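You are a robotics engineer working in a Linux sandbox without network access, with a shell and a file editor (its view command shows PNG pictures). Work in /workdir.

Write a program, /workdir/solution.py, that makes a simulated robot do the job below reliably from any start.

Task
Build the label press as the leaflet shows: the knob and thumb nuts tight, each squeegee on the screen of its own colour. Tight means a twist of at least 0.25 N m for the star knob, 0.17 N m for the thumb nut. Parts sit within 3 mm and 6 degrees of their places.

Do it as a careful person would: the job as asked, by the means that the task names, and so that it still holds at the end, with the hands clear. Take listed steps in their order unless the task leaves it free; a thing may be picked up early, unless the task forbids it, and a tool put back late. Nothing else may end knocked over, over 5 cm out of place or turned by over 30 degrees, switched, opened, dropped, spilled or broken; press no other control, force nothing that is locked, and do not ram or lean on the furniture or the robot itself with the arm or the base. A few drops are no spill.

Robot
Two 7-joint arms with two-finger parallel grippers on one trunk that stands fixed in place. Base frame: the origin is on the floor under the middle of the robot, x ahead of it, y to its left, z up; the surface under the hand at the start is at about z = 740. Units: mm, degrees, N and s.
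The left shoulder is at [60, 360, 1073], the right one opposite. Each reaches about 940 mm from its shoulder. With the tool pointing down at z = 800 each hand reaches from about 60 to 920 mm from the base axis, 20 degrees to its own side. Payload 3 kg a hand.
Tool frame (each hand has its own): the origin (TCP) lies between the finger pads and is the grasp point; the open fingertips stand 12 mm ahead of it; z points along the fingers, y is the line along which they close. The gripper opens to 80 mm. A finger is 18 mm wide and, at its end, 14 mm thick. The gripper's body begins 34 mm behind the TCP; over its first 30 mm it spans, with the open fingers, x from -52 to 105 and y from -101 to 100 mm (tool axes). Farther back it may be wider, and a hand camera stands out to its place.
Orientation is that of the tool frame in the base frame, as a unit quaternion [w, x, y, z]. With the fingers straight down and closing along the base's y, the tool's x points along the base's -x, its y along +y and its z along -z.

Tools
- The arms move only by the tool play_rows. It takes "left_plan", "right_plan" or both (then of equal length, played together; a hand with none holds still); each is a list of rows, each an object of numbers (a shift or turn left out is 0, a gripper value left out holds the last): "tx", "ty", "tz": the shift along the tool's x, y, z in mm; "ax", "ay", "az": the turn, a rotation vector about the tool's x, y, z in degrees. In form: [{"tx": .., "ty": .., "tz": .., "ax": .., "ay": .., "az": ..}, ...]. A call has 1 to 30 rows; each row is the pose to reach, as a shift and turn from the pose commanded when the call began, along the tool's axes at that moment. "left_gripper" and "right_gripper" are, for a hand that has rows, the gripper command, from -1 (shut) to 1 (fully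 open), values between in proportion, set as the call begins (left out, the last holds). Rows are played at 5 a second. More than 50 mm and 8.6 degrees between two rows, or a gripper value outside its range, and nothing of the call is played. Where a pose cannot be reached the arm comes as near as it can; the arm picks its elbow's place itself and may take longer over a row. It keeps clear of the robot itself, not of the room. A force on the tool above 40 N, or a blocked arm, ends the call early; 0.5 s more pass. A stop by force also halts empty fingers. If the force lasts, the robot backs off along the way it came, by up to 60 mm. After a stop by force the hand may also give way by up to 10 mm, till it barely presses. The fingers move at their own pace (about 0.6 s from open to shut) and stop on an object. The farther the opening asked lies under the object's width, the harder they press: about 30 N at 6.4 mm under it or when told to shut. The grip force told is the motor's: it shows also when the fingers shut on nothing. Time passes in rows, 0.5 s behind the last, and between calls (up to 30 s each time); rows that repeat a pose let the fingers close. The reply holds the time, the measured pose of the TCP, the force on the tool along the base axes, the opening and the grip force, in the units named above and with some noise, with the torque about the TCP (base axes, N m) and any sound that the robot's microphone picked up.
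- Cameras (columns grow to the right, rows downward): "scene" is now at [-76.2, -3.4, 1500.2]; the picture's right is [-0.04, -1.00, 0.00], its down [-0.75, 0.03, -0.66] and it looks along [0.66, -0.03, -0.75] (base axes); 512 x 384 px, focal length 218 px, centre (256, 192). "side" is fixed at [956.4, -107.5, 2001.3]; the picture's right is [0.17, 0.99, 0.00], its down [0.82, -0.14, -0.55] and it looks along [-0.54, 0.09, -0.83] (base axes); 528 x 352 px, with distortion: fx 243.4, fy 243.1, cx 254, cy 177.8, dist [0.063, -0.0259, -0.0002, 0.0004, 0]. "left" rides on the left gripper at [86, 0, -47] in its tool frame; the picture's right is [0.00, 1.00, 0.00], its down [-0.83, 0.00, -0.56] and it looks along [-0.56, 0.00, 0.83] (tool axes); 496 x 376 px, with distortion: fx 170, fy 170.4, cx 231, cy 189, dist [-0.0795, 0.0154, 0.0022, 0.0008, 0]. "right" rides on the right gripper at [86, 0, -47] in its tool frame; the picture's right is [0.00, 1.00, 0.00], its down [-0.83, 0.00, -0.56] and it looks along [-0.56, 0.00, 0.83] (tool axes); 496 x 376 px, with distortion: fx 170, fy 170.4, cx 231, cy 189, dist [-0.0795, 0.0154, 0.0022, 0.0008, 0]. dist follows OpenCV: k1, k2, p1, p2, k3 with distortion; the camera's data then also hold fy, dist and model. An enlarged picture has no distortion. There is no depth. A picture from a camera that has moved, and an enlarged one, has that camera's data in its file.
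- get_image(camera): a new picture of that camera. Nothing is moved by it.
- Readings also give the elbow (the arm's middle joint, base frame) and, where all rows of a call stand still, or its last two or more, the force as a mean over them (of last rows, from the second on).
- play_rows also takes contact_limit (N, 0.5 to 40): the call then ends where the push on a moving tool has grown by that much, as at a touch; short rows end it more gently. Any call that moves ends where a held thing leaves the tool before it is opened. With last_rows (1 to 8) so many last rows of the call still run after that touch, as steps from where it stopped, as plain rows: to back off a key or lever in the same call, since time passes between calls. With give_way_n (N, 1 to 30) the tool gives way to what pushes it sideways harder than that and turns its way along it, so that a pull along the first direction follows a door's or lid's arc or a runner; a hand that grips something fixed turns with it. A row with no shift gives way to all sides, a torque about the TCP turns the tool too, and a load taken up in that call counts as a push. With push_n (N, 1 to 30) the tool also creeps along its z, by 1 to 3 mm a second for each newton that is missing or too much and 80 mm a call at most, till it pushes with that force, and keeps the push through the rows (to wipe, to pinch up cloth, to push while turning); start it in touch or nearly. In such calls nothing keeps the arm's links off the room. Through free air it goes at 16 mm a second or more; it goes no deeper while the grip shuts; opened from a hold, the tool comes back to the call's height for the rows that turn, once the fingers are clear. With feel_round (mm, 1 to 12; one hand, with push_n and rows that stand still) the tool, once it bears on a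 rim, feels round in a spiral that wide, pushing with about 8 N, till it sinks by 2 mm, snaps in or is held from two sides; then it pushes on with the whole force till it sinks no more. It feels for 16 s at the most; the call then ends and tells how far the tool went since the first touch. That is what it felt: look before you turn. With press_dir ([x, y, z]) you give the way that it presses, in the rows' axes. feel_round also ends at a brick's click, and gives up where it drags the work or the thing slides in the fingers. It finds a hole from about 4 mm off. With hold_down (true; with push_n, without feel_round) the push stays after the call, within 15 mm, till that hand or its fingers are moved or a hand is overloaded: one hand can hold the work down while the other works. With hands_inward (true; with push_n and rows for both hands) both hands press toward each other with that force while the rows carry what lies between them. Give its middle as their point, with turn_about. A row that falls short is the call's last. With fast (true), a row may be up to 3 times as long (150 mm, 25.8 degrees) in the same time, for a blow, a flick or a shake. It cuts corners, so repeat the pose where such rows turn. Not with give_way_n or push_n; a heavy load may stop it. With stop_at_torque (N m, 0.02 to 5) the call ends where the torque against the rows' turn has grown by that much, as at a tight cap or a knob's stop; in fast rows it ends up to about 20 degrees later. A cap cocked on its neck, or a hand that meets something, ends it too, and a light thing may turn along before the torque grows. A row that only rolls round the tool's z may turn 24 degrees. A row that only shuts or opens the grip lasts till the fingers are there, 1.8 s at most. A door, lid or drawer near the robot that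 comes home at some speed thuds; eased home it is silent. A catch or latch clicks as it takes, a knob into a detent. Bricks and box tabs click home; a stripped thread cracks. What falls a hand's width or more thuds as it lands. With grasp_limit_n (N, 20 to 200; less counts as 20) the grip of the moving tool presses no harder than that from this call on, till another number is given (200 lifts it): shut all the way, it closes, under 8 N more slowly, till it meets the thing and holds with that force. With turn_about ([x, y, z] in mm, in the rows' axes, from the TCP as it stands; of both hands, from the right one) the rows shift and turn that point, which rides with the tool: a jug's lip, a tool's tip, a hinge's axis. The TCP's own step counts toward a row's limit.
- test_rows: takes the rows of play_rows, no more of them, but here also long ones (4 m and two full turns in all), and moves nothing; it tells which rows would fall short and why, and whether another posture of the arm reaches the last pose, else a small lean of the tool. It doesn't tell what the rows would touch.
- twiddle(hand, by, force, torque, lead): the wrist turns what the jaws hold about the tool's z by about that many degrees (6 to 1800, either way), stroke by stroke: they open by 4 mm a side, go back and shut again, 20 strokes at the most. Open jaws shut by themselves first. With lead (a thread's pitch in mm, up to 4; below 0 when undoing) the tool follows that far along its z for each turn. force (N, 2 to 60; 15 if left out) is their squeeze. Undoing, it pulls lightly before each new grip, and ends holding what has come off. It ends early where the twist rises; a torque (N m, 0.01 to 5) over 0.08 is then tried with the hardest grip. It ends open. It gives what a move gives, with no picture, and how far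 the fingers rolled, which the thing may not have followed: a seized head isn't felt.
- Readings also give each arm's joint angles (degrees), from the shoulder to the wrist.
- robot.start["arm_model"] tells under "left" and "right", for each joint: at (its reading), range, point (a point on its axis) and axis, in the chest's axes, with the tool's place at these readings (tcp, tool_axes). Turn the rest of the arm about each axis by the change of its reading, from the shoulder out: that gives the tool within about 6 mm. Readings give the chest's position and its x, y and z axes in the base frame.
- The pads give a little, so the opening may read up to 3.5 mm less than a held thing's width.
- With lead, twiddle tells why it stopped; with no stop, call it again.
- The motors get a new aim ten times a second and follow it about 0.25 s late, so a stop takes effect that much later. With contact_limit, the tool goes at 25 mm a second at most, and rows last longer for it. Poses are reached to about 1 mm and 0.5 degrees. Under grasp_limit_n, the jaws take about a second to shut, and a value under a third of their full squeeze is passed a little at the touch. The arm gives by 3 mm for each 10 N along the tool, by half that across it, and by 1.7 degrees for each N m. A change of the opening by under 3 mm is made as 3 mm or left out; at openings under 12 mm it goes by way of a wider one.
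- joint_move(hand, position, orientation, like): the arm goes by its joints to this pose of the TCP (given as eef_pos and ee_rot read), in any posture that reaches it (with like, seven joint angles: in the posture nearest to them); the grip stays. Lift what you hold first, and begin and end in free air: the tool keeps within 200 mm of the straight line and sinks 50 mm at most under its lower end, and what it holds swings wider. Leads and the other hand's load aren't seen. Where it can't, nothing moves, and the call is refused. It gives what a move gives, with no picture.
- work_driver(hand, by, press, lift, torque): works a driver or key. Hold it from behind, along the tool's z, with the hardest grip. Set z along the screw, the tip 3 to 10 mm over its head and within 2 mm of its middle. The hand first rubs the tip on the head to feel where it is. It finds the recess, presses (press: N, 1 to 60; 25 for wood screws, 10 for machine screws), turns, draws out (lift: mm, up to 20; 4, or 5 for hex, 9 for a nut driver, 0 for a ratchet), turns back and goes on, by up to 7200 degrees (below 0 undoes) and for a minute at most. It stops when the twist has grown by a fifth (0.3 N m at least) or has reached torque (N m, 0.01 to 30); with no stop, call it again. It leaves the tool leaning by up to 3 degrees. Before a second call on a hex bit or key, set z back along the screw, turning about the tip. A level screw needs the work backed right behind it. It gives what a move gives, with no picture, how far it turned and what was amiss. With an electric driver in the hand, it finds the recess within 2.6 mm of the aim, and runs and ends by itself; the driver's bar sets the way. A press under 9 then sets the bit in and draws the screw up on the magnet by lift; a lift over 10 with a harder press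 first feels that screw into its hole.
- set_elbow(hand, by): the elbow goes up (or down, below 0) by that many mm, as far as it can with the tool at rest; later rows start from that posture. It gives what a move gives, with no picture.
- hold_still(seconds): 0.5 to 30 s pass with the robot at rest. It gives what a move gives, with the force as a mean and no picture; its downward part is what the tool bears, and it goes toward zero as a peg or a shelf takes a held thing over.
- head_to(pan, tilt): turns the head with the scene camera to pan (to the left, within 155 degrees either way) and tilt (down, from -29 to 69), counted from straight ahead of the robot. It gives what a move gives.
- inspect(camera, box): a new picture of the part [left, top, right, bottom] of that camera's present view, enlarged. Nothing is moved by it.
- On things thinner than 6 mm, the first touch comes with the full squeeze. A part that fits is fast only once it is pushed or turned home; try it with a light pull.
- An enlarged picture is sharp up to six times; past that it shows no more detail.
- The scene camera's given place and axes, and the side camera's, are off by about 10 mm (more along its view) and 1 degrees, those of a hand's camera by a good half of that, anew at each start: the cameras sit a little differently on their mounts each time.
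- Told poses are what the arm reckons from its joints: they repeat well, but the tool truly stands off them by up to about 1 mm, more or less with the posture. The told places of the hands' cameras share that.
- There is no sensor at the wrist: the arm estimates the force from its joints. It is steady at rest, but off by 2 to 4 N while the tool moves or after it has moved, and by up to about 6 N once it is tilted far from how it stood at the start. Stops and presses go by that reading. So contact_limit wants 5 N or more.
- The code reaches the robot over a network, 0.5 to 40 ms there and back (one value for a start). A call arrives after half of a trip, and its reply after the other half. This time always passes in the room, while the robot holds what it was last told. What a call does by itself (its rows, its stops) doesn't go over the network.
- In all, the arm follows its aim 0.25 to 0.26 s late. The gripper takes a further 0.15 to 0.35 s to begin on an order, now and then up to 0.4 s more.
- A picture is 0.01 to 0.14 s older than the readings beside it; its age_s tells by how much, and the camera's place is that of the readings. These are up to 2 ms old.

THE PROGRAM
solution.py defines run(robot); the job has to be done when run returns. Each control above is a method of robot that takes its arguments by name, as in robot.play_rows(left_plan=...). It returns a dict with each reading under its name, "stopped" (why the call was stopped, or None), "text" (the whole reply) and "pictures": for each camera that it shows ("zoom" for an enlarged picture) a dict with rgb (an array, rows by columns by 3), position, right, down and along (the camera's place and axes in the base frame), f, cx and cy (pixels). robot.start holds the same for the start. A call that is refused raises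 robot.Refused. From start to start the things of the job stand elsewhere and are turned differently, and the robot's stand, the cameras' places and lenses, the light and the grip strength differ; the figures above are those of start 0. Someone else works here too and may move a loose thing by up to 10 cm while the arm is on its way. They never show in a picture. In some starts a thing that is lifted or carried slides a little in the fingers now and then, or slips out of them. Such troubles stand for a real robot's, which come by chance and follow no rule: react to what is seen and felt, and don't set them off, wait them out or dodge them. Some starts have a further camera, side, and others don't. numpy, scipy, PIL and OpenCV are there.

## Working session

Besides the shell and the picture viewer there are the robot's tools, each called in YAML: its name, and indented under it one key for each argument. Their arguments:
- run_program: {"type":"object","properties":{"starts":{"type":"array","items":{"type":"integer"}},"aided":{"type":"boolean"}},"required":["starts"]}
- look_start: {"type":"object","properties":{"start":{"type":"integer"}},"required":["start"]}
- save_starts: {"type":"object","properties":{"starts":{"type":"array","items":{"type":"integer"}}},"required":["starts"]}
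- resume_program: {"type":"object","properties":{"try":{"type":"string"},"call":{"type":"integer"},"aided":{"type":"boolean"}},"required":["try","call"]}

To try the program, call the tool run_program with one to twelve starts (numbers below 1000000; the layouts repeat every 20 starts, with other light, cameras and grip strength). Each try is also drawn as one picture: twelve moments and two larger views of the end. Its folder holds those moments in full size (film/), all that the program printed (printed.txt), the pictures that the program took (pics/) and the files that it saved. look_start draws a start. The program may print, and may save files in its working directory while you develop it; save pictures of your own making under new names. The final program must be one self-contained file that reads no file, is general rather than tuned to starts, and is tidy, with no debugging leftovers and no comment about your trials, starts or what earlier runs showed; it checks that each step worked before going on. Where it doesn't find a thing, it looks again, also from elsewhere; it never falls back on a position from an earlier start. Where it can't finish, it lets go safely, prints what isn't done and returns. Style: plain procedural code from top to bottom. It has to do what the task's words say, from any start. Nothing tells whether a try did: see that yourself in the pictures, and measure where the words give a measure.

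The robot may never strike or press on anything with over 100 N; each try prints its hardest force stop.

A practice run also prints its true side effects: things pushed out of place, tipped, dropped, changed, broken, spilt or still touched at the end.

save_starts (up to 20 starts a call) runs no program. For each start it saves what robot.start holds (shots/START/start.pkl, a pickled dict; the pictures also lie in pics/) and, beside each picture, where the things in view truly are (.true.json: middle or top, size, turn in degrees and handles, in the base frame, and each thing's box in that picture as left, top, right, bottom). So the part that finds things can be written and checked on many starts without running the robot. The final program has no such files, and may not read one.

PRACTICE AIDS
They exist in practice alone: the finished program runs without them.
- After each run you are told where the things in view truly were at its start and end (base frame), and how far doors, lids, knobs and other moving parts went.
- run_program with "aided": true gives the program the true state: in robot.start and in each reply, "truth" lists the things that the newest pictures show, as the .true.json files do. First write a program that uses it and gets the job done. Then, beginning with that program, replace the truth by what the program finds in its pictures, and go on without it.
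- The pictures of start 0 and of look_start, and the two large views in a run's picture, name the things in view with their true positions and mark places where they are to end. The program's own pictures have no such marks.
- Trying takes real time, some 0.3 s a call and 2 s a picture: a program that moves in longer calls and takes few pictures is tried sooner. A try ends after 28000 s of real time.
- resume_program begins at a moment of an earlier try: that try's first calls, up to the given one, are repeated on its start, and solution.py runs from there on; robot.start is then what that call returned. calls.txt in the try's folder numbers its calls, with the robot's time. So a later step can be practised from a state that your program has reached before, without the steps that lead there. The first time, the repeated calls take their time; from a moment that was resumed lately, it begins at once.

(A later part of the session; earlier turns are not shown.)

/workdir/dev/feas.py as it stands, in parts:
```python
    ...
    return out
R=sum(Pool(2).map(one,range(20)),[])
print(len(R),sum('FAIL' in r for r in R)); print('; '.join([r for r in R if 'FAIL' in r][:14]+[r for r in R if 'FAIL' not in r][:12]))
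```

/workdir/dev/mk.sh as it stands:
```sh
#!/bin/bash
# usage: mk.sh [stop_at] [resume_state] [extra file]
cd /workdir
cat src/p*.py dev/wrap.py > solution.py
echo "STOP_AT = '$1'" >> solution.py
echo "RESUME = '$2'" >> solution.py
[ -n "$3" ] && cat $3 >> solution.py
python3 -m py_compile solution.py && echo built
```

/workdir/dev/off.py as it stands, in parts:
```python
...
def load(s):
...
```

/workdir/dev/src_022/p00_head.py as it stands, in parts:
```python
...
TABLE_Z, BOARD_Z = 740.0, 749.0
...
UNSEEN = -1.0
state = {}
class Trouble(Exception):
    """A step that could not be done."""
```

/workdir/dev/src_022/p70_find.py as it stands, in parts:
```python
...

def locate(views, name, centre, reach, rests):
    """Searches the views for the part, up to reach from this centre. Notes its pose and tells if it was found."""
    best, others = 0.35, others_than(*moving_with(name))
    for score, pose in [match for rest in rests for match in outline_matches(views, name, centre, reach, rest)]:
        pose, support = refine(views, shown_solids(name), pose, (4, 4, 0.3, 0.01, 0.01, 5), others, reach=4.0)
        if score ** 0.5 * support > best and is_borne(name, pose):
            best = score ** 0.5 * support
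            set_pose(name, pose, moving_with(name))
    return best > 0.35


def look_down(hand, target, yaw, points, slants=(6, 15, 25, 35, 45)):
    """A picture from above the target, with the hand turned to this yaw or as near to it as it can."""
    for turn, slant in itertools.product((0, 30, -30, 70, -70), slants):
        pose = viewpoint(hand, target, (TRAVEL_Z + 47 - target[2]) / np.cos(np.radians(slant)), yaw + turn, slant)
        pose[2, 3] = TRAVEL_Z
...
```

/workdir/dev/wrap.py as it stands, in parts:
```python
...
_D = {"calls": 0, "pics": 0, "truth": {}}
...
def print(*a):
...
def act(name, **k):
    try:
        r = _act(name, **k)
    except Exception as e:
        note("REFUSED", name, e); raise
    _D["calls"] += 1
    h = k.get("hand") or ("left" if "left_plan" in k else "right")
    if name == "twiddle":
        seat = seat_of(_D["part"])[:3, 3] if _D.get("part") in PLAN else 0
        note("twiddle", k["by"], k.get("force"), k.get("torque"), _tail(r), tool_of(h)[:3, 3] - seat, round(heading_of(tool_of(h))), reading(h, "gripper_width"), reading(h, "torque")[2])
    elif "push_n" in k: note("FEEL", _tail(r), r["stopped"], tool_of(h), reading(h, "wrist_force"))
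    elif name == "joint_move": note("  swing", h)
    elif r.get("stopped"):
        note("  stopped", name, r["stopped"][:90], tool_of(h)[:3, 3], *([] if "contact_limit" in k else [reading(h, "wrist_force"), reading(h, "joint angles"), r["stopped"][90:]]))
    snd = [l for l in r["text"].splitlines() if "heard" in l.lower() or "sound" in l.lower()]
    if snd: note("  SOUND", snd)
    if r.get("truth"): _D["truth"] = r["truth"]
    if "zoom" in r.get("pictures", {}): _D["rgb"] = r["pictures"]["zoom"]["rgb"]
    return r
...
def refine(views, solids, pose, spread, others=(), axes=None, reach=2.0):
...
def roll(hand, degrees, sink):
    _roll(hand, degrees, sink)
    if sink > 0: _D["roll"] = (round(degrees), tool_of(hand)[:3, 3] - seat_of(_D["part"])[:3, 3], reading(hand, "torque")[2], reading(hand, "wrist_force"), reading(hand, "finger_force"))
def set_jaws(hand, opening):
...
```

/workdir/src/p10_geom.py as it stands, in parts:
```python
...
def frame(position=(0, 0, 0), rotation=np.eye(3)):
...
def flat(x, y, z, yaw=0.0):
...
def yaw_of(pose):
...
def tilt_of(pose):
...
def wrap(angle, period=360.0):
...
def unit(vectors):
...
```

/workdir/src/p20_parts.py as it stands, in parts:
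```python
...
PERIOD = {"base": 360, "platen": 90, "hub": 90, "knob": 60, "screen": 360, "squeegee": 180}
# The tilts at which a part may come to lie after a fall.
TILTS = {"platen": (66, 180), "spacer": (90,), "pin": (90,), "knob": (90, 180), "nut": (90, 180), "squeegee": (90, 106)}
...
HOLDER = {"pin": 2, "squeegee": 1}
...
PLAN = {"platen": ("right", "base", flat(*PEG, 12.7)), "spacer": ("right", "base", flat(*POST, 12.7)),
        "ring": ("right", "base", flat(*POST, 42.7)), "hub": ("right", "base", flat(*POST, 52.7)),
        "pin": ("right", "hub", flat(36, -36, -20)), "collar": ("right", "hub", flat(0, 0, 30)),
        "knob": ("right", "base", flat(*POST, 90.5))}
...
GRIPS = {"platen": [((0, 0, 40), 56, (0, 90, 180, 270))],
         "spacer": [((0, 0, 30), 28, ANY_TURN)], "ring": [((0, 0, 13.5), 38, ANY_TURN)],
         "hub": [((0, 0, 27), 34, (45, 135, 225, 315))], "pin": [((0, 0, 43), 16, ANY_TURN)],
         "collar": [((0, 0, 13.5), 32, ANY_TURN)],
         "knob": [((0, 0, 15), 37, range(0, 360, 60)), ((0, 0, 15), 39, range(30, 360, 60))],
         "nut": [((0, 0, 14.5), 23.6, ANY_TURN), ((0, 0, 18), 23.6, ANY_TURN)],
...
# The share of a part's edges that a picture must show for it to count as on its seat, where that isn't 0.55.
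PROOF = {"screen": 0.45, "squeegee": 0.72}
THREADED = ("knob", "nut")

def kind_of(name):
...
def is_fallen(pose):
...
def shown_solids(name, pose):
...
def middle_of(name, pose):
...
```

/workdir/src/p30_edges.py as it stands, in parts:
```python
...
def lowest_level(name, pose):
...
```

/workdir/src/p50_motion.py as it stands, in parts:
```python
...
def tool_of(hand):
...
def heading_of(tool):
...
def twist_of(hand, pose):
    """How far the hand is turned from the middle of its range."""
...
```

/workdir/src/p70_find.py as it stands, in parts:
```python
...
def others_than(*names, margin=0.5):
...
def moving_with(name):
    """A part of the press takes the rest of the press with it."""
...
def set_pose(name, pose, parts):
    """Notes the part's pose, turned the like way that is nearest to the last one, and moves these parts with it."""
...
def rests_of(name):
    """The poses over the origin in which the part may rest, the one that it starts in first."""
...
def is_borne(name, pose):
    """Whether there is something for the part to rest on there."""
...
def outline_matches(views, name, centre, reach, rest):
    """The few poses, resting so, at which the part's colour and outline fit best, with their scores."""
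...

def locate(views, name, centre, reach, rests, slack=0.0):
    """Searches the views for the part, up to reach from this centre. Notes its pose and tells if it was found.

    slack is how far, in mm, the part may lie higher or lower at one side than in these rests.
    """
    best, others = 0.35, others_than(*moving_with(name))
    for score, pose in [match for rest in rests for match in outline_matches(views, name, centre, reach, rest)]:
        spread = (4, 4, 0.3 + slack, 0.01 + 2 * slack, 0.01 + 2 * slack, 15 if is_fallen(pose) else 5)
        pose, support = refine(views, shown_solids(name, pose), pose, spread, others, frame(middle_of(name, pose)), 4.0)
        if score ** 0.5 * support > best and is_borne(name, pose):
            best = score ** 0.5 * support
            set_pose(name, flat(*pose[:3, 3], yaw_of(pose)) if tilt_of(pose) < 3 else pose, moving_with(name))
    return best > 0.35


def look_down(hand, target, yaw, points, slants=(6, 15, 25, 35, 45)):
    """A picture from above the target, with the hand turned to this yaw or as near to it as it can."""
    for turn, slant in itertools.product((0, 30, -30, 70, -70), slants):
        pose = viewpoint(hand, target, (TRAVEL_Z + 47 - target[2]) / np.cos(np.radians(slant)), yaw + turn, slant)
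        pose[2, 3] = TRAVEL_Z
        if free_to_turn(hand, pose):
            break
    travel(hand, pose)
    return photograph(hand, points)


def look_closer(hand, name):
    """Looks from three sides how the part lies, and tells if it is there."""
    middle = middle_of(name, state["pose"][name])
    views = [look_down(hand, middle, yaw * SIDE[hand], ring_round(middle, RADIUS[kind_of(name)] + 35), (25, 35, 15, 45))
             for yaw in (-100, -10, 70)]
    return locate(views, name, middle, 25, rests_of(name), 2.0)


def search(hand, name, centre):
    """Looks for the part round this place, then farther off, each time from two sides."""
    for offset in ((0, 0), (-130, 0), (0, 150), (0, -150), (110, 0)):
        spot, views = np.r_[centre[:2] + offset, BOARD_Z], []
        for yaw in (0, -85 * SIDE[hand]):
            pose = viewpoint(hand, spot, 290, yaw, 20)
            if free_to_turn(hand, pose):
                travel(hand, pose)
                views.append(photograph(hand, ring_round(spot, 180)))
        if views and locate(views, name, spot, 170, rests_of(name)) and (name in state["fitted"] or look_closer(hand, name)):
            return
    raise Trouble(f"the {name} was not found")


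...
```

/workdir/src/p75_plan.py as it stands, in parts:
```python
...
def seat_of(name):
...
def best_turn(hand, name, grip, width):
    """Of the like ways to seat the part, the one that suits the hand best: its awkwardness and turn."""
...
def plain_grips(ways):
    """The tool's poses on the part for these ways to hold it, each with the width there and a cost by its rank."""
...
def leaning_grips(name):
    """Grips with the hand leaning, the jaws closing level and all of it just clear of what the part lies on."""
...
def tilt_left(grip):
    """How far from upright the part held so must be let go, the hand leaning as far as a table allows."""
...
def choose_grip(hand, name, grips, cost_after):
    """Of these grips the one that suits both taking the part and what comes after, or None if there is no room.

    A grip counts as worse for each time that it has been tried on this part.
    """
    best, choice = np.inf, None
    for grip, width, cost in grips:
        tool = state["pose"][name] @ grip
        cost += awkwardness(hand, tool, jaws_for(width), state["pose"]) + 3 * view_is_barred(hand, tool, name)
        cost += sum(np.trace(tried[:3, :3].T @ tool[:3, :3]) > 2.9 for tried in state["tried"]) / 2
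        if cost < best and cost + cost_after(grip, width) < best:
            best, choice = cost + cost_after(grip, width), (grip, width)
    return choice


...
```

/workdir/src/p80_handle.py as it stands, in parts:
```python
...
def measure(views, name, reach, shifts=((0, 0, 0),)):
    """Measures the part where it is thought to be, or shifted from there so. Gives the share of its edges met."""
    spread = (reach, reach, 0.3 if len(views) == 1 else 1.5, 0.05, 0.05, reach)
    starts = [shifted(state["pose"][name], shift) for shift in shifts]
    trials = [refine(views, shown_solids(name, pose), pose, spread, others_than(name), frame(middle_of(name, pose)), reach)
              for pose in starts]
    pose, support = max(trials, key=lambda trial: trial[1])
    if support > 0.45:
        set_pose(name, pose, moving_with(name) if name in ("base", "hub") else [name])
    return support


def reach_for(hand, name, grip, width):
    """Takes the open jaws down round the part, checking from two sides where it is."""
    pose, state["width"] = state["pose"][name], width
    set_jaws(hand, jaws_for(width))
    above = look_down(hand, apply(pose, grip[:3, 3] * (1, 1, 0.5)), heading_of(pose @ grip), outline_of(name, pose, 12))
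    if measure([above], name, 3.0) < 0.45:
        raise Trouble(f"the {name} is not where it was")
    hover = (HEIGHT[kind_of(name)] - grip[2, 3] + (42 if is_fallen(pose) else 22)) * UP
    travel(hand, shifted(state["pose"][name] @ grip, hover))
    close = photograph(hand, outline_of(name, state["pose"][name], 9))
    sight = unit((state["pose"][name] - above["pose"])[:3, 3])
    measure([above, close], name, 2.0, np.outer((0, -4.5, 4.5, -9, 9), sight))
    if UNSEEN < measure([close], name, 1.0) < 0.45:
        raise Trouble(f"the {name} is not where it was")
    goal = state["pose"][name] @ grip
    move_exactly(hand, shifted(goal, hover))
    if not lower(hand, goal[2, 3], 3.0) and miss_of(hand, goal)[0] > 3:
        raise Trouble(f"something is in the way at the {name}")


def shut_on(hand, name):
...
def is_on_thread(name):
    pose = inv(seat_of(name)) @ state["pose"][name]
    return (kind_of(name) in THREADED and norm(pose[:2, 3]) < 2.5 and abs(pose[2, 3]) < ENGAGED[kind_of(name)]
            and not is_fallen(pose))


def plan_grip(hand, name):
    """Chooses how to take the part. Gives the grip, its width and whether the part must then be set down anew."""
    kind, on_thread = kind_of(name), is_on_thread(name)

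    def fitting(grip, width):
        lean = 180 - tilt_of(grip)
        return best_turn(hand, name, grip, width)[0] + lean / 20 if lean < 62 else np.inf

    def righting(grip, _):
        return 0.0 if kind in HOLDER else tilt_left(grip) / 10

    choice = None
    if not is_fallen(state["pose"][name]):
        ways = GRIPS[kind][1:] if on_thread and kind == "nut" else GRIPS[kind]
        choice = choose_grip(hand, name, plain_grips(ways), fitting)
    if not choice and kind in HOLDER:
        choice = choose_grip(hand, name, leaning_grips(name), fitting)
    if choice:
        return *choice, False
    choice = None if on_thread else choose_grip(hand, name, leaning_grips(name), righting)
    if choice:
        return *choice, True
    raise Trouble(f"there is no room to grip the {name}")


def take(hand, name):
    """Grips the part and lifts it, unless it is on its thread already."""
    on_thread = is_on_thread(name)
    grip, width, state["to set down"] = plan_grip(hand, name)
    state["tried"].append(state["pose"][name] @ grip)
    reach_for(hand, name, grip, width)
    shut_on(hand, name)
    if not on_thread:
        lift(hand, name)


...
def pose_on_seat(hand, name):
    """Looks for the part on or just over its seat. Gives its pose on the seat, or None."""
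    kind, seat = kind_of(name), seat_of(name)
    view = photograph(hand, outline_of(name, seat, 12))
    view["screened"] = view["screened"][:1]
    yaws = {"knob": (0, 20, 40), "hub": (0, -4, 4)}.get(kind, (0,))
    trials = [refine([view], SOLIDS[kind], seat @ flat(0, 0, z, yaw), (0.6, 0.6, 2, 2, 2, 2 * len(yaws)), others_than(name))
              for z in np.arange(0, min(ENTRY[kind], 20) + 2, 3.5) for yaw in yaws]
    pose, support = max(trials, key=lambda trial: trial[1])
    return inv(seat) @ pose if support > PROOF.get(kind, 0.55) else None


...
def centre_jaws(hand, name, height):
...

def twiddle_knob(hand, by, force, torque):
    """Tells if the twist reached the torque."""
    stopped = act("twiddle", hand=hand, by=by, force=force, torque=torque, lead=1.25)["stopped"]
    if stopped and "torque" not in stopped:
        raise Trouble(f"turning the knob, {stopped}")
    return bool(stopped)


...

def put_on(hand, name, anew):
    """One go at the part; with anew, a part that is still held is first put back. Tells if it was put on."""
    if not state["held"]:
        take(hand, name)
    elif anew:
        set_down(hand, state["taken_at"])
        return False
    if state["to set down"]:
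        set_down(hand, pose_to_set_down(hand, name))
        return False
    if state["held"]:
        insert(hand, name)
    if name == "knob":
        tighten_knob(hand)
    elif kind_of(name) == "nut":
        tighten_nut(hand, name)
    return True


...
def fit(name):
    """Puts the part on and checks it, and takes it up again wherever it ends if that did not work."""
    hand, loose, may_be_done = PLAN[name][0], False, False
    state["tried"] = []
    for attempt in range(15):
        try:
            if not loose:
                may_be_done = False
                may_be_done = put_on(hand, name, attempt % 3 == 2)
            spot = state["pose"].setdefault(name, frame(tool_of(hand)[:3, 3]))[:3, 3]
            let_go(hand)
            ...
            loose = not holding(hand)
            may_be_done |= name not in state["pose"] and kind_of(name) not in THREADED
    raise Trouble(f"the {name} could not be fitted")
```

```bash
cd /workdir; grep -n "stop_at_torque" -B8 -A22 dev/src_022/p80_handle.py dev/src_022/p50_motion.py 2>/dev/null | head -5; for s in 20 28; do sed -n "/== state red nut/,/== state black nut/p" runs/021_start$s/log.txt | grep -E "roll|PRINT|== state|height" | cut -c1-110 | head -24; done; python3 - <<'EOF'
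import pickle
v=pickle.load(open('/workdir/runs/023_start46/v/120.pkl','rb'))
print([t for t in v['truth'] if 'nut' in t['name']][:1], [t['name'] for t in v['truth']])
EOF
```

```text
[493|912] == state red nut
[526|953]   roll 149 did 150 at [ 0.44  0.   19.92] tq 0.18 0.13 F [-1.7  0.4  2.9] 35.70 
[536|967]   roll 233 did 149 at [ 1.14  0.   19.02] tq -0.07 0.01 F [1.5 2.4 0.7] 36.10 in row 9 (right hand):
[542|978]   roll 232 did 233 at [ 0.34 -0.1  18.42] tq 0.02 0.09 F [1.5 0.2 2.8] 36.00 
[546|987]   roll 232 did 232 at [ 1.14 -0.7  17.62] tq 0.10 0.02 F [ 1.7 -3.2  2.1] 35.40 
[550|994]   roll 232 did 22 at [ 0.14 -0.1  18.32] tq -0.16 -0.10 F [ 1.4 -0.8 -0.1] 36.20 in row 4 (right han
[554|1004]   roll 232 did 232 at [ 0.84 -0.5  18.32] tq -0.04 -0.01 F [ 4.7 -0.7 -0.2] 35.60 
[558|1012]   roll 232 did 232 at [ 0.84 -0.7  18.72] tq 0.12 -0.03 F [5.6 2.8 1.8] 36.10 
[562|1021]   roll 232 did 232 at [ 0.94 -0.8  19.02] tq 0.14 0.09 F [3.7 0.8 0.3] 36.20 
[566|1030]   roll 232 did 232 at [ 0.54 -0.2  19.12] tq 0.06 0.13 F [0.4 0.5 3.4] 35.50 
[570|1040]   roll 232 did 232 at [ 0.94 -0.8  19.02] tq -0.04 -0.02 F [ 3.9 -1.2  3.2] 35.80 
[574|1047]   roll 232 did 13 at [ 0.34 -0.5  18.92] tq -0.08 0.17 F [ 0.9 -1.7  0.9] 35.70 in row 3 (right han
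[578|1056]   roll 232 did 204 at [ 1.14 -0.7  19.82] tq -0.06 -0.04 F [1.7 0.1 1.9] 35.90 in row 11 (right han
[579|1061]   roll 45 did 45 at [ 0.64 -0.9  19.92] tq -0.04 0.24 F [1.  1.2 0.5] 36.00 
[584|1066] height red nut sup 0.84 <-0.25 0.30 0.87 | -0.14 1.01 -0.00>
[584|1066] == state yellow nut
[613|1103]   roll 57 did 57 at [ 0.34 -0.21 19.85] tq 0.26 -0.04 F [0.9 2.  3.8] 35.30 
[621|1116]   roll 232 did 232 at [ 0.44 -0.11 18.55] tq -0.01 0.03 F [ 1.9 -1.4  0.7] 36.30 
[625|1126]   roll 232 did 233 at [ 0.24 -0.41 18.55] tq 0.03 0.04 F [1.  0.3 1.3] 35.70 
[629|1133]   roll 232 did 45 at [ 0.34 -0.31 19.05] tq -0.06 0.11 F [ 1.5 -2.9  3. ] 35.40 in row 4 (right han
[637|1142]   roll 232 did 25 at [ 0.04 -0.21 19.45] tq -0.09 0.04 F [ 1.7 -1.3  0.4] 35.70 in row 4 (right han
[638|1146]   roll 45 did 45 at [ 0.14 -0.11 19.35] tq 0.04 -0.08 F [ 1.6  0.6 -0.3] 35.60 
[643|1152] height yellow nut sup 0.81 <-0.64 -0.27 4.55 | -0.13 0.22 0.00>
[647|1155] height yellow nut sup 0.82 <-0.18 -0.68 7.86 | 0.24 0.17 -0.00>
[562|1038] == state red nut
[562|1038] PRINT red nut: there is no room to grip the red nut
[571|1050] PRINT red nut: there is no room to grip the red nut
[580|1065] PRINT red nut: there is no room to grip the red nut
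[589|1080] PRINT red nut: there is no room to grip the red nut
[598|1095] PRINT red nut: there is no room to grip the red nut
[607|1110] PRINT Stopped: the red nut could not be fitted
[609|1115] PRINT Not done: red nut, yellow nut, black nut, blue nut, red squeegee, yellow squeegee, black sque
[] ['press base', 'label platen', 'spacer tube', 'brass ring', 'white collar', 'cross hub', 'lock pin', 'black label screen', 'black label squeegee', 'red label screen', 'red label squeegee', 'yellow label screen', 'yellow label squeegee', 'blue label screen', 'blue label squeegee', 'star knob']
```

```bash
cd /workdir; grep -n "def tighten" -A22 dev/src_019/p80_handle.py | head -40; sed -n "/== state red nut/,/== state black nut/p" runs/019_start27/log.txt | grep -E "twiddle" | cut -c1-250 | head -7; python3 - <<'EOF'
import re,glob
for f in sorted(glob.glob('/workdir/runs/019_*/log.txt')):
    out=[];cur=None;g=None
    for l in open(f):
        if '== state' in l:
            cur='nut' in l
            if cur: out.append([])
        elif cur and ' twiddle ' in l and 'stopped twiddle' not in l:
            m=re.search(r'twiddle (\d+) (\S+) (\S+) \[(.*?)\] \[',l)
            a=re.search(r'(-?\d+) deg',m.group(4)) if m else None
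            out[-1].append((a.group(1) if a else '?')+('!' if 'rose' in l or 'torque asked' in l else ''))
    if out: print(f[-10:-8],' | '.join(' '.join(o) for o in out)[:230])
EOF
```

```text
155:def tighten(hand, name):
156-    """Screws the part down till the twist is reached, then gives it a harder turn with the deepest grip."""
157-    pitch, torque, depth = THREAD[kind_of(name)]
158-
159-    def centre_jaws(spare):
160-        move_exactly(hand, pointing_down(apply(seat_of(name), (0, 0, depth + spare)), heading_of(tool_of(hand))))
161-
162-    tight = screw(hand, name, 360, 15, torque)
163-    for _ in range(7):
164-        if not tight:
165-            centre_jaws(2 * pitch)
166-            tight = screw(hand, name, 720, 15, torque)
167-    if not tight:
168-        raise Trouble(f"the {name} does not get tight")
169-    for _ in range(2):
170-        centre_jaws(0.3)
171-        if screw(hand, name, 90, 60, 1.4 * torque):
172-            break
173-
174-
175-def is_on_thread(name):
176-    offset = (inv(seat_of(name)) @ state["pose"][name])[:3, 3]
177-    return kind_of(name) in THREAD and norm(offset[:2]) < 2.5 and offset[2] < ENGAGED[kind_of(name)]
[617|1086] twiddle 360 15 0.24 ['fingers rolled: 360.0', 'strokes: 3'] [ 0.31 -0.26 19.08] -84 36.40 0.11
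[620|1138] twiddle 720 15 0.24 ['fingers rolled: 720.0', 'strokes: 5'] [ 0.21 -0.46 16.88] -85 37.40 0.12
[623|1191] twiddle 720 15 0.24 ['fingers rolled: 720.0', 'strokes: 5'] [-0.09 -0.46 17.58] -86 37.40 0.19
[626|1266] twiddle 720 15 0.24 ['fingers rolled: 500.0', 'strokes: 8'] [-0.29  0.44 18.98] 108 37.40 0.25
[629|1322] twiddle 720 15 0.24 ['fingers rolled: 720.0', 'strokes: 7'] [ 0.11 -0.96 18.98] -71 37.70 0.17
[632|1376] twiddle 720 15 0.24 ['fingers rolled: 720.0', 'strokes: 5'] [-0.19 -0.76 20.48] -70 37.40 0.19
[635|1416] twiddle 720 15 0.24 ['fingers rolled: 235.0', 'strokes: 4', 'stopped: the twist at the wrist rose to the torque asked for'] [-0.49 -1.06 19.68] 49 37.40 0.03
20 ? ? ? ?! ?! | ? ? ? ?! ?! | ? ? ? ? ?! ?! | ? ? ? ?! ? ?!
24 ? ? ? ?! ? ? | ? ? ? ? ? ?! ? ? | ? ? ? ?! ? ? | ? ? ? ? ?! ? ?
25 ? ? ? ?! ?! | ? ? ? ? ?! ?! | ?
27 ? ? ? ? ? ? ?! ? ? | ? ? ? ?! ? ? | ? ? ? ? ?! ? ? | ? ? ? ?! ? ?
28 ? ?
30 ? ? ? ?! ?! | ? ? ? ? ? ?! ?! | ? ? ? ?! ?! | ? ? ? ? ?! ?!
32 ? ? ? ? ? ?! ?! | ? ? ? ?! ?! | ? ? ? ?! ?! | ? ? ? ? ? ?! ?!
33 ? ? ? ?! ?! | ? ? ? ?! ?! | ? ? ? ? ? ? ?! ?! | ? ? ? ?! ?!
34 ? ? ?
36 ? ? ? ?! ? ? | ? ? ? ?! ? ? | ? ? ? ?! ? ? | ? ? ? ?! ? ?
37 ? ? ? ?! ?! | ? ? ? ?! ?! | ? ? ? ? ?! ?! | ? ? ? ?! ?!
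```

```bash
cd /workdir; for s in 30 36 24; do sed -n "/== state red nut/,/== state red squ/p" runs/019_start$s/log.txt | grep -E "twiddle [0-9]" | grep -B1 "twiddle 90" | sed -E "s/fingers rolled: //; s/stopped: the twist at the wrist rose to the torque asked for/STOP/; s/'//g" | cut -c1-130 | head -7; done; grep -h -E "stopped twiddle" runs/019_*/log.txt | grep -v "torque asked" | cut -c1-220
```

```text
[588|1226] twiddle 720 15 0.24 [388.0, strokes: 6, STOP] [-0.11 -0.68 18.17] -89 37.20 0.32
[593|1250] twiddle 90 60 0.34 [8.0, strokes: 2, STOP] [-0.31 -0.28 16.97] -42 36.20 0.20
--
[648|1607] twiddle 720 15 0.24 [84.0, strokes: 4, STOP] [ 0.48 -0.71 19.98] -73 37.20 0.15
[651|1628] twiddle 90 60 0.34 [1.0, strokes: 2, STOP] [-0.12 -0.41 17.48] -15 36.00 0.16
--
[699|1881] twiddle 720 15 0.24 [620.0, strokes: 8, STOP] [-0.07 -0.65 18.3 ] 95 37.20 0.23
[566|1150] twiddle 720 15 0.24 [384.0, strokes: 5, STOP] [ 0.03 -0.63 18.67] 62 37.40 0.02
[569|1168] twiddle 90 60 0.34 [90.0, strokes: 3] [ 1.03 -1.03 17.87] -27 37.40 -0.01
[574|1189] twiddle 90 60 0.34 [90.0, strokes: 2] [-0.37 -1.23 18.07] -56 37.40 -0.03
--
[619|1399] twiddle 720 15 0.24 [361.0, strokes: 5, STOP] [ 0.06  0.01 18.31] 33 37.40 0.09
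[622|1410] twiddle 90 60 0.34 [90.0, strokes: 2] [ 0.06  0.01 17.61] -56 36.40 -0.05
[625|1427] twiddle 90 60 0.34 [90.0, strokes: 2] [ 0.06 -0.09 17.81] -86 37.40 -0.06
[558|1170] twiddle 720 15 0.24 [451.0, strokes: 5, STOP] [-0.36 -0.17 19.01] -8 37.50 0.10
[561|1180] twiddle 90 60 0.34 [90.0, strokes: 2] [-0.36  0.33 18.21] -99 37.30 -0.01
[564|1206] twiddle 90 60 0.34 [90.0, strokes: 2] [-0.46 -0.77 17.31] -68 37.50 0.07
--
[615|1533] twiddle 720 15 0.24 [61.0, strokes: 4, STOP] [ 0.69 -0.46 19.15] -36 37.50 0.01
[618|1552] twiddle 90 60 0.34 [90.0, strokes: 2] [ 0.29 -0.26 18.15] -65 36.30 0.06
[621|1570] twiddle 90 60 0.34 [90.0, strokes: 2] [ 0.29 -0.46 17.75] -95 36.30 0.21
```

```bash
cd /workdir; for s in 25 28 34; do sed -n "/== state red nut/,\$p" runs/019_start$s/log.txt | grep -E "twiddle [0-9]" | tail -2 | sed -E "s/fingers rolled: //; s/stopped: the twist at the wrist rose to the torque asked for/STOP/; s/'//g" | cut -c1-260; done; cat runs/019_*/log.txt runs/021_*/log.txt runs/023_*/log.txt | grep -E "twiddle [0-9]" | awk '{w=$(NF-1); if (w>39 && (w<52 || w>61)) print}' | cut -c1-200 | head
```

```text
[637|1483] twiddle 90 60 0.34 [stops so far: 1, the hardest at 40 N, 1.0, strokes: 2, STOP] [ 0.56  0.48 17.9 ] 28 36.30 0.00
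[673|1579] twiddle 360 15 0.24 [stops so far: 2, the hardest at 40 N, stopped: the force on the tool passed its limit at 40 N (the readings are from after the stop); the commanded pose is now the measured one, 290.0, strokes: 3] [-7.57 -3.28 21.58] 76 57.70 0.
[595|1066] twiddle 360 15 0.24 [360.0, strokes: 3] [-0.39 -0.19 19.44] -101 38.10 -0.03
[598|1153] twiddle 720 15 0.24 [550.0, strokes: 4, stopped: the grip shut on nothing] [-0.69 -1.09 31.64] 70 0.00 0.04
[609|1176] twiddle 720 15 0.24 [720.0, strokes: 5] [-0.12 -0.4  17.75] -72 37.60 0.14
[612|1262] twiddle 720 15 0.24 [570.0, strokes: 4, stopped: the grip shut on nothing] [-1.22 -2.2  19.45] 80 0.20 0.11
[667|1593] twiddle 720 15 0.24 ['stops so far: 1, the hardest at 40 N', 'stopped: the force on the tool passed its limit at 40 N (the readings are from after the stop); the commanded pose is now the m
```

```bash
cd /workdir; grep -B3 "in the way" runs/023_start46/log.txt | grep -E "stopped|fit" | sed -E 's/play_rows stopped.*now (is|l)[^[]*//' | cut -c1-200 | head -6;  grep -B3 "in the way" runs/023_start43/log.txt | grep -E "stopped|true" | cut -c1-200 | head -4; grep -A1 "forearm" runs/023_start43/log.txt | head -1 | cut -c1-260; grep -E "^\[(63[0-7]|52[0-9]|53[0-9])\|" runs/023_start49/log.txt | grep -E "^\[63" | cut -c1-160; grep -E "^\[(50[0-9]|51[0-9]|52[0-9]|53[0-9])\|" runs/023_start41/log.txt | cut -c1-170
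```

```text
[1386|2486]    fit nut [189, 190] sup 0.86 d <0.56 -0.10 2.96 | 0.00 -0.00 -0.29> at [ 468.01 -450.43  755.1 ] -91.40 tilt 90
[1386|2486]    fit nut [190] sup 0.87 d <-0.03 0.02 0.12 | -0.00 0.00 0.06> at [ 467.98 -450.42  755.22] -91.30 tilt 90
[1389|2491]   stopped play_rows stopped in row 12 (right hand): the force on the tool changed by as much as was asked; the [ 483.3 -442.3  768.3]
[1417|2532]    fit nut [196, 197] sup 0.77 d <0.35 0.11 -1.03 | 0.01 -0.01 0.13> at [ 467.72 -450.55  756.37] -91.50 tilt 91
[1417|2532]    fit nut [197] sup 0.88 d <0.01 -0.06 -0.06 | 0.01 -0.01 0.09> at [ 467.74 -450.62  756.31] -91.40 tilt 91
[1420|2538]   stopped play_rows stopped in row 13 (right hand): the force on the tool changed by as much as was asked; the [ 483.  -442.   768.7]
[329|562]   stopped play_rows stopped in row 9 (right hand): the force on the tool changed by as much as was asked; the  [ 686.  -588.4  777.3]
[360|607]   stopped play_rows stopped in row 11 (right hand): the force on the tool changed by as much as was asked; the [ 685.8 -588.6  769.7]
[394|658]   stopped play_rows stopped in row 9 (right hand): the force on the tool changed by as much as was asked; the  [ 685.9 -588.6  775.8]
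[425|704]   stopped play_rows stopped in row 12 (right hand): the force on the tool changed by as much as was asked; the [ 685.1 -588.3  767.1]
[452|747]   stopped play_rows stopped in row 4 (right hand): the arm was blocked (forearm on something outside); the com [ 686.7 -587.6  800.4] [-0.4  0.2 -0.4] [  30.4   61.6  -45.7  118.6   16.6  -17.2 -132.1] manded pose is now the measured one
[631|1025]    true 120 star knob [ 724. -437.  759.] -118.00 tilt 0 in tool [-11.37  -3.51 150.9 ] 
[634|1029]    true 121 star knob [ 724. -437.  759.] -118.00 tilt 0 in tool [ -9.85  -3.58 151.17] 
[637|1033]    true 122 star knob [ 724. -437.  759.] -118.00 tilt 0 in tool [ -9.21  -4.51 151.3 ] 
[637|1033]    fit knob [120, 121, 122] sup 0.37 d <-0.45 -0.79 0.55 | -3.83 1.43 -2.94> at [ 724.26 -439.32  749.57] -2.90 tilt 4
[637|1033]    fit knob [120, 121, 122] sup 0.37 d <0.21 0.38 0.49 | -2.39 -0.87 -2.67> at [ 707.77 -438.76  767.22] 94.80 tilt 90
[637|1033] locate knob False <724.98 -437.87 749.01 | 0.00 0.00 56.32>
[503|825]    true 95 lock pin [ 591. -392.  757.] -30.00 tilt 90 in tool [ 64.1    0.62 152.82] 
[503|825]    fit pin [95] sup 0.86 d <-0.12 0.03 -0.02 | -0.00 0.00 -0.09> at [ 578.68 -412.02  757.55] -90.30 tilt 90
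[507|830]    true 96 lock pin [ 591. -392.  757.] -30.00 tilt 90 in tool [-28.76  -0.13  49.39] 
[507|830]    fit pin [95, 96] sup 0.73 d <0.34 0.38 1.23 | 0.00 -0.00 0.48> at [ 579.26 -411.81  754.28] -89.80 tilt 90
[507|830]    fit pin [96] sup 0.82 d <0.39 -0.15 0.03 | 0.00 -0.00 -0.51> at [ 579.38 -411.8   754.31] -90.40 tilt 90
[516|842]    true 97 lock pin [ 591. -392.  757.] -31.00 tilt 90 in tool [ 8.62  0.6  20.65] 
[516|842]    fit pin [97] sup 0.54 d <-0.17 0.03 0.05 | 0.00 0.01 1.79> at [ 580.47 -412.64  754.37] -88.60 tilt 90
[521|849]    true 98 lock pin [594.  -7. 889.] -73.00 tilt 40 in tool [ 8.29  0.55 21.02] held
[521|849]    fit hub [98] sup 0.81 d <-0.56 -0.42 -0.37 | -0.00 -0.00 -0.22> at [576.26  -1.86 793.2 ] -83.60 tilt 0
[525|854]    true 99 lock pin [541. -42. 838.] -77.00 tilt 3 in tool [ 8.79  0.87 20.9 ] held
[525|854]    fit hub [98, 99] sup 0.74 d <-0.00 0.00 -0.09 | 0.02 -0.02 -0.02> at [576.26  -1.85 793.11] -83.60 tilt 0
[528|859]   stopped play_rows stopped in row 13 (right hand): the force on the tool changed by as much as was asked; the [538.5 -47.6 844.1]
[529|860] engaged? pin 26.55 [ 0.  -1.   2.7]
[530|860]    true 100 lock pin [542. -43. 823.] -77.00 tilt 3 in tool [ 8.71  0.13 20.27] held
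[530|860]    fit pin [100] sup 0.58 d <-0.71 -0.55 -0.66 | -0.03 0.86 0.00> at [543.87 -40.98 782.92] -83.60 tilt 1
[530|860] height pin sup 0.58 <-0.71 -0.55 9.84 | -0.03 0.86 0.00>
[535|866]    true 101 lock pin [553. -40. 817.] -128.00 tilt 24 in tool [ 70.54  -7.51 110.16] 
[535|866]    fit pin [101] sup 0.56 d <0.45 0.28 0.03 | 0.58 -1.10 0.00> at [544.82 -42.06 794.1 ] -83.60 tilt 1
[535|866] height pin sup 0.56 <0.45 0.28 21.03 | 0.58 -1.10 0.00>
[538|870]    true 102 lock pin [553. -40. 817.] -128.00 tilt 24 in tool [67.64 -6.79 93.61] 
[538|870]    fit hub [102] sup 0.86 d <1.13 1.15 -0.27 | 0.01 0.01 -0.48> at [577.39  -0.7  792.84] -84.10 tilt 0
[539|870]    true 103 lock pin [553. -40. 817.] -128.00 tilt 24 in tool [67.64 -6.79 93.61] 
[539|870]    fit pin [103] sup 0.38 d <-0.20 -0.09 0.28 | 0.22 -1.27 -0.00> at [545.18 -40.02 790.58] -84.10 tilt 1
[539|870] height pin sup 0.38 None
```

```bash
cd /workdir/dev; python3 multi.py 0.6 3 023_start49:120r 023_start49:121r 023_start49:122r 023_start43:63 023_start43:64 023_start43:66; cd ..; cat runs/019_*/log.txt runs/021_*/log.txt runs/023_*/log.txt | grep -E " height .*<" | sed -E 's/.*height (red |blue |black |yellow )?//; s/[<|>]/ /g' | awk '$6<2.3{a[$1]=a[$1]" "$3} END{for(k in a) print k, a[k]}' | python3 -c "
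import sys,numpy as np
for l in sys.stdin:
    k,*v=l.split(); v=np.sort(np.array(v,float)); print(k,len(v),v[:4],np.median(v))"
```

```text
Traceback (most recent call last):
  File "<string>", line 4, in <module>
    k,*v=l.split(); v=np.sort(np.array(v,float)); print(k,len(v),v[:4],np.median(v))
                              ~~~~~~~~^^^^^^^^^
ValueError: could not convert string to float: 'sup'
```

View /workdir/dev/m.png

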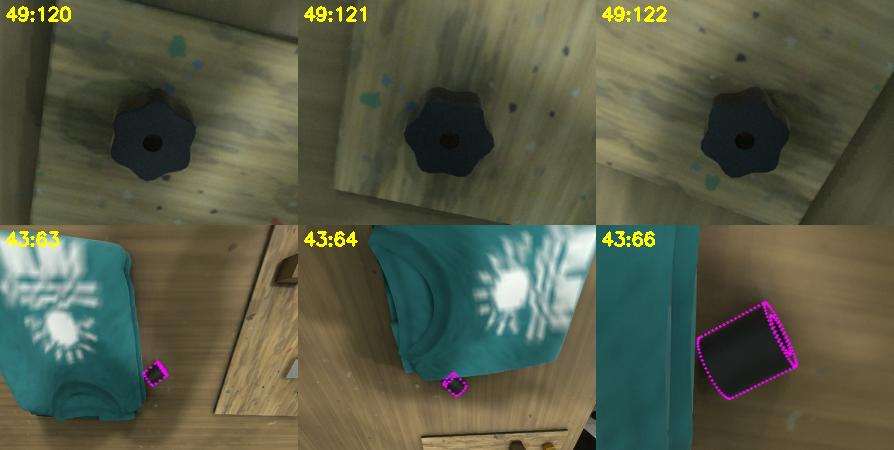

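```bash
cd /workdir; cat > dev/sup.py <<'EOF'
import re,glob,sys,numpy as np,collections
A=collections.defaultdict(list)
for pat in sys.argv[1:]:
  for f in glob.glob(f'/workdir/runs/{pat}_*/log.txt'):
    for l in open(f):
        m=re.search(r'height (?:\w+ )?(\w+) sup ([\d.]+) <(\S+) (\S+) (\S+)',l)
        if m and float(m.group(5))<2.3: A[m.group(1)].append((float(m.group(2)),float(m.group(5))))
for k,v in A.items():
    v=np.array(v); print(k,len(v),'sup',np.sort(v[:,0])[:3],np.median(v[:,0]).round(2),'z',v[:,1].min(),np.median(v[:,1]).round(2),v[:,1].max())
EOF
python3 dev/sup.py 019 021 023
python3 - <<'EOF'
def sub(p,a,b):
    s=open(p).read(); assert s.count(a)==1,(p,a,s.count(a)); open(p,'w').write(s.replace(a,b))
F='src/p70_find.py'; H='src/p80_handle.py'; P='src/p75_plan.py'
s=open(F).read(); a=s.index('def locate(views'); b=s.index('def look_down')
s=s[:a]+'''def locate(views, name, centre, reach, rests):
    """Searches the views for the part, up to reach from this centre. Notes its pose and tells if it was found."""
    best, others = 0.35, others_than(*moving_with(name))
    matches = [match for rest in rests for match in outline_matches(views, name, centre, reach, rest)]
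    for (score, pose), yaw in itertools.product(matches, TRIAL_YAWS.get(name, (0,))):
        spread = (4, 4, 0.05, 0.01, 0.01, 15 if is_fallen(pose) else 5)
        pose, support = refine(views, shown_solids(name, pose), pose @ flat(0, 0, 0, yaw), spread, others,
                               frame(middle_of(name, pose)), 4.0)
        if score ** 0.5 * support > best and is_borne(name, pose):
            best = score ** 0.5 * support
            set_pose(name, pose if is_fallen(pose) else flat(*pose[:3, 3], yaw_of(pose)), moving_with(name))
    return best > 0.35


'''+s[b:]
s=s.replace('rests_of(name), 2.0)','rests_of(name))')
open(F,'w').write(s)
sub('src/p20_parts.py','# The tilts at which','''# The turns from which to start a fit, where a part's outline hardly tells its turn.
TRIAL_YAWS = {"knob": (0, 20, 40), "hub": (0, -4, 4)}
# The tilts at which''')
sub('src/p20_parts.py','PROOF = {"screen": 0.45,','PROOF = {"pin": 0.63, "screen": 0.45,')
sub(H,'''{"knob": (0, 20, 40), "hub": (0, -4, 4)}.get(kind, (0,))''','TRIAL_YAWS.get(kind, (0,))')
sub(H,'''    spread = (reach, reach, 0.3 if len(views) == 1 else 1.5, 0.05, 0.05, reach)
''','''    spread = (reach, reach, 0.1 if len(views) == 1 else 1.5, 0.05, 0.05, reach)
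''')
sub(H,'''    sight = unit((state["pose"][name] - above["pose"])[:3, 3])
    measure([above, close], name, 2.0, np.outer((0, -4.5, 4.5, -9, 9), sight))
    if UNSEEN < measure([close], name, 1.0) < 0.45:
''','''    if not is_fallen(pose):
        sight = unit((state["pose"][name] - above["pose"])[:3, 3])
        measure([above, close], name, 2.0, np.outer((0, -4.5, 4.5, -9, 9), sight))
    if UNSEEN < measure([close], name, 2.0 if is_fallen(pose) else 1.0) < 0.45:
''')
s=open(H).read(); a=s.index('def plan_grip'); b=s.index('def take(')
s=s[:a]+'''def plan_grip(hand, name):
    """Chooses how to take the part. Gives the grip, its width and whether the part must then be set down anew.

    Off the boards other things may stand about, so there the hand leans as little as it can.
    """
    kind, pose, on_thread = kind_of(name), state["pose"][name], is_on_thread(name)
    on_board = abs(lowest_level(name, pose) - BOARD_Z) < 2.5

    def fitting(grip, width):
        lean = 180 - tilt_of(grip)
        return best_turn(hand, name, grip, width)[0] + lean / 20 if lean < 62 else np.inf

    def setting_down(grip, _):
        return (tilt_left(grip) if on_board and kind not in HOLDER else 180 - tilt_of(pose @ grip)) / 10

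    choice = None
    if not is_fallen(pose):
        ways = GRIPS[kind][1:] if on_thread and kind == "nut" else GRIPS[kind]
        choice = choose_grip(hand, name, plain_grips(ways), fitting)
    if not choice and on_board and kind in HOLDER:
        choice = choose_grip(hand, name, leaning_grips(name), fitting)
    if choice:
        return *choice, False
    choice = None if on_thread else choose_grip(hand, name, leaning_grips(name), setting_down)
    if choice:
        return *choice, True
    raise Trouble(f"there is no room to grip the {name}")


'''+s[b:]
a=s.index('def twiddle_knob'); b=s.index('def put_on')
s=s[:a]+'''def twiddle(hand, name, by, force, torque):
    """Tells if the twist reached the torque."""
    stopped = act("twiddle", hand=hand, by=by, force=force, torque=torque, lead=THREAD_PITCH[kind_of(name)])["stopped"]
    if stopped and "torque" not in stopped:
        raise Trouble(f"turning the {name}, {stopped}")
    return bool(stopped)


def tighten_knob(hand):
    """Screws the knob down till the twist rises, then gives it a harder turn with the deepest grip."""
    tight = twiddle(hand, "knob", 360, 15, 0.34)
    for _ in range(7):
        if not tight:
            centre_jaws(hand, "knob", 17.5)
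            tight = twiddle(hand, "knob", 720, 15, 0.34)
    if not tight:
        raise Trouble("the knob does not get tight")
    for _ in range(2):
        centre_jaws(hand, "knob", 15.3)
        if twiddle(hand, "knob", 90, 60, 0.52):
            break


def tighten_nut(hand, name):
    """Runs the nut down in long strokes, the jaws opening only a little since the knob is close by.

    The twist is then tried with the jaws across the hub's arm, where they have room to open.
    """
    for strokes in (11, 2, 2, 2, 2):
        for _ in range(strokes):
            roll(hand, twist_of(hand, tool_of(hand)) + 120, 1.0)
            if set_jaws(hand, state["width"] + 7) < state["width"] + 4:
                raise Trouble("the jaws did not open")
            roll(hand, twist_of(hand, tool_of(hand)) - 120, -1.0)
            centre_jaws(hand, name, 19.0)
            shut_on(hand, name)
        roll(hand, (heading_of(tool_of(hand)) - yaw_of(seat_of(name)) - 110) % 180, 1.0)
        if twiddle(hand, name, 40, 60, 0.22):
            return
        centre_jaws(hand, name, 19.0)
        shut_on(hand, name)
    raise Trouble(f"the {name} does not get tight")


'''+s[b:]
s=s.replace('kind_of(name) in THREADED','kind_of(name) in THREAD_PITCH').replace('kind_of(name) not in THREADED','kind_of(name) not in THREAD_PITCH').replace('range(15)','range(20)')
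open(H,'w').write(s)
sub('src/p20_parts.py','THREADED = ("knob", "nut")','THREAD_PITCH = {"knob": 1.25, "nut": 1.0}')
sub(P,'for tried in state["tried"]) / 2','for tried in state["tried"])')
sub('dev/wrap.py','''    if sink > 0: _D["roll"]''','''    if sink > 9: _D["roll"]''')
sub('dev/wrap.py','''round(heading_of(tool_of(h))), reading''','''round(wrap(heading_of(tool_of(h)) - (yaw_of(seat_of(_D["part"])) if _D.get("part") in PLAN else 0))), reading''')
EOF
grep -n THREADED src/*; grep -n "PITCH\|THREAD" dev/src_019/p20_parts.py
```

```text
inf 6 sup [0.25 0.25 0.29] 0.33 z -0.8 0.25 2.13
platen 8 sup [1. 1. 1.] 1.0 z -0.4 -0.06 0.5
spacer 7 sup [0.93 0.93 0.94] 0.94 z -0.33 0.11 1.08
ring 7 sup [0.92 0.93 0.94] 0.94 z -0.77 -0.19 0.56
hub 7 sup [0.83 0.84 0.84] 0.85 z -0.78 -0.63 -0.48
pin 8 sup [0.55 0.56 0.86] 0.9 z -1.01 -0.34 0.77
collar 7 sup [0.95 0.96 0.97] 0.98 z 0.21 0.51 2.1
knob 5 sup [0.88 0.89 0.92] 0.92 z -0.19 0.08 0.49
screen 20 sup [0.47 0.51 0.54] 0.7 z -1.4 -0.56 0.31
nut 17 sup [0.73 0.76 0.78] 0.81 z 0.04 0.82 2.25
squeegee 13 sup [0.8  0.92 0.92] 0.96 z -2.54 0.14 0.73
68:THREAD = {"knob": (1.25, 0.34, 15.0), "nut": (1.0, 0.24, 17.5)}
```

```bash
cd /workdir; dev/mk.sh "" "" dev/topple.py
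```

```text
built
```

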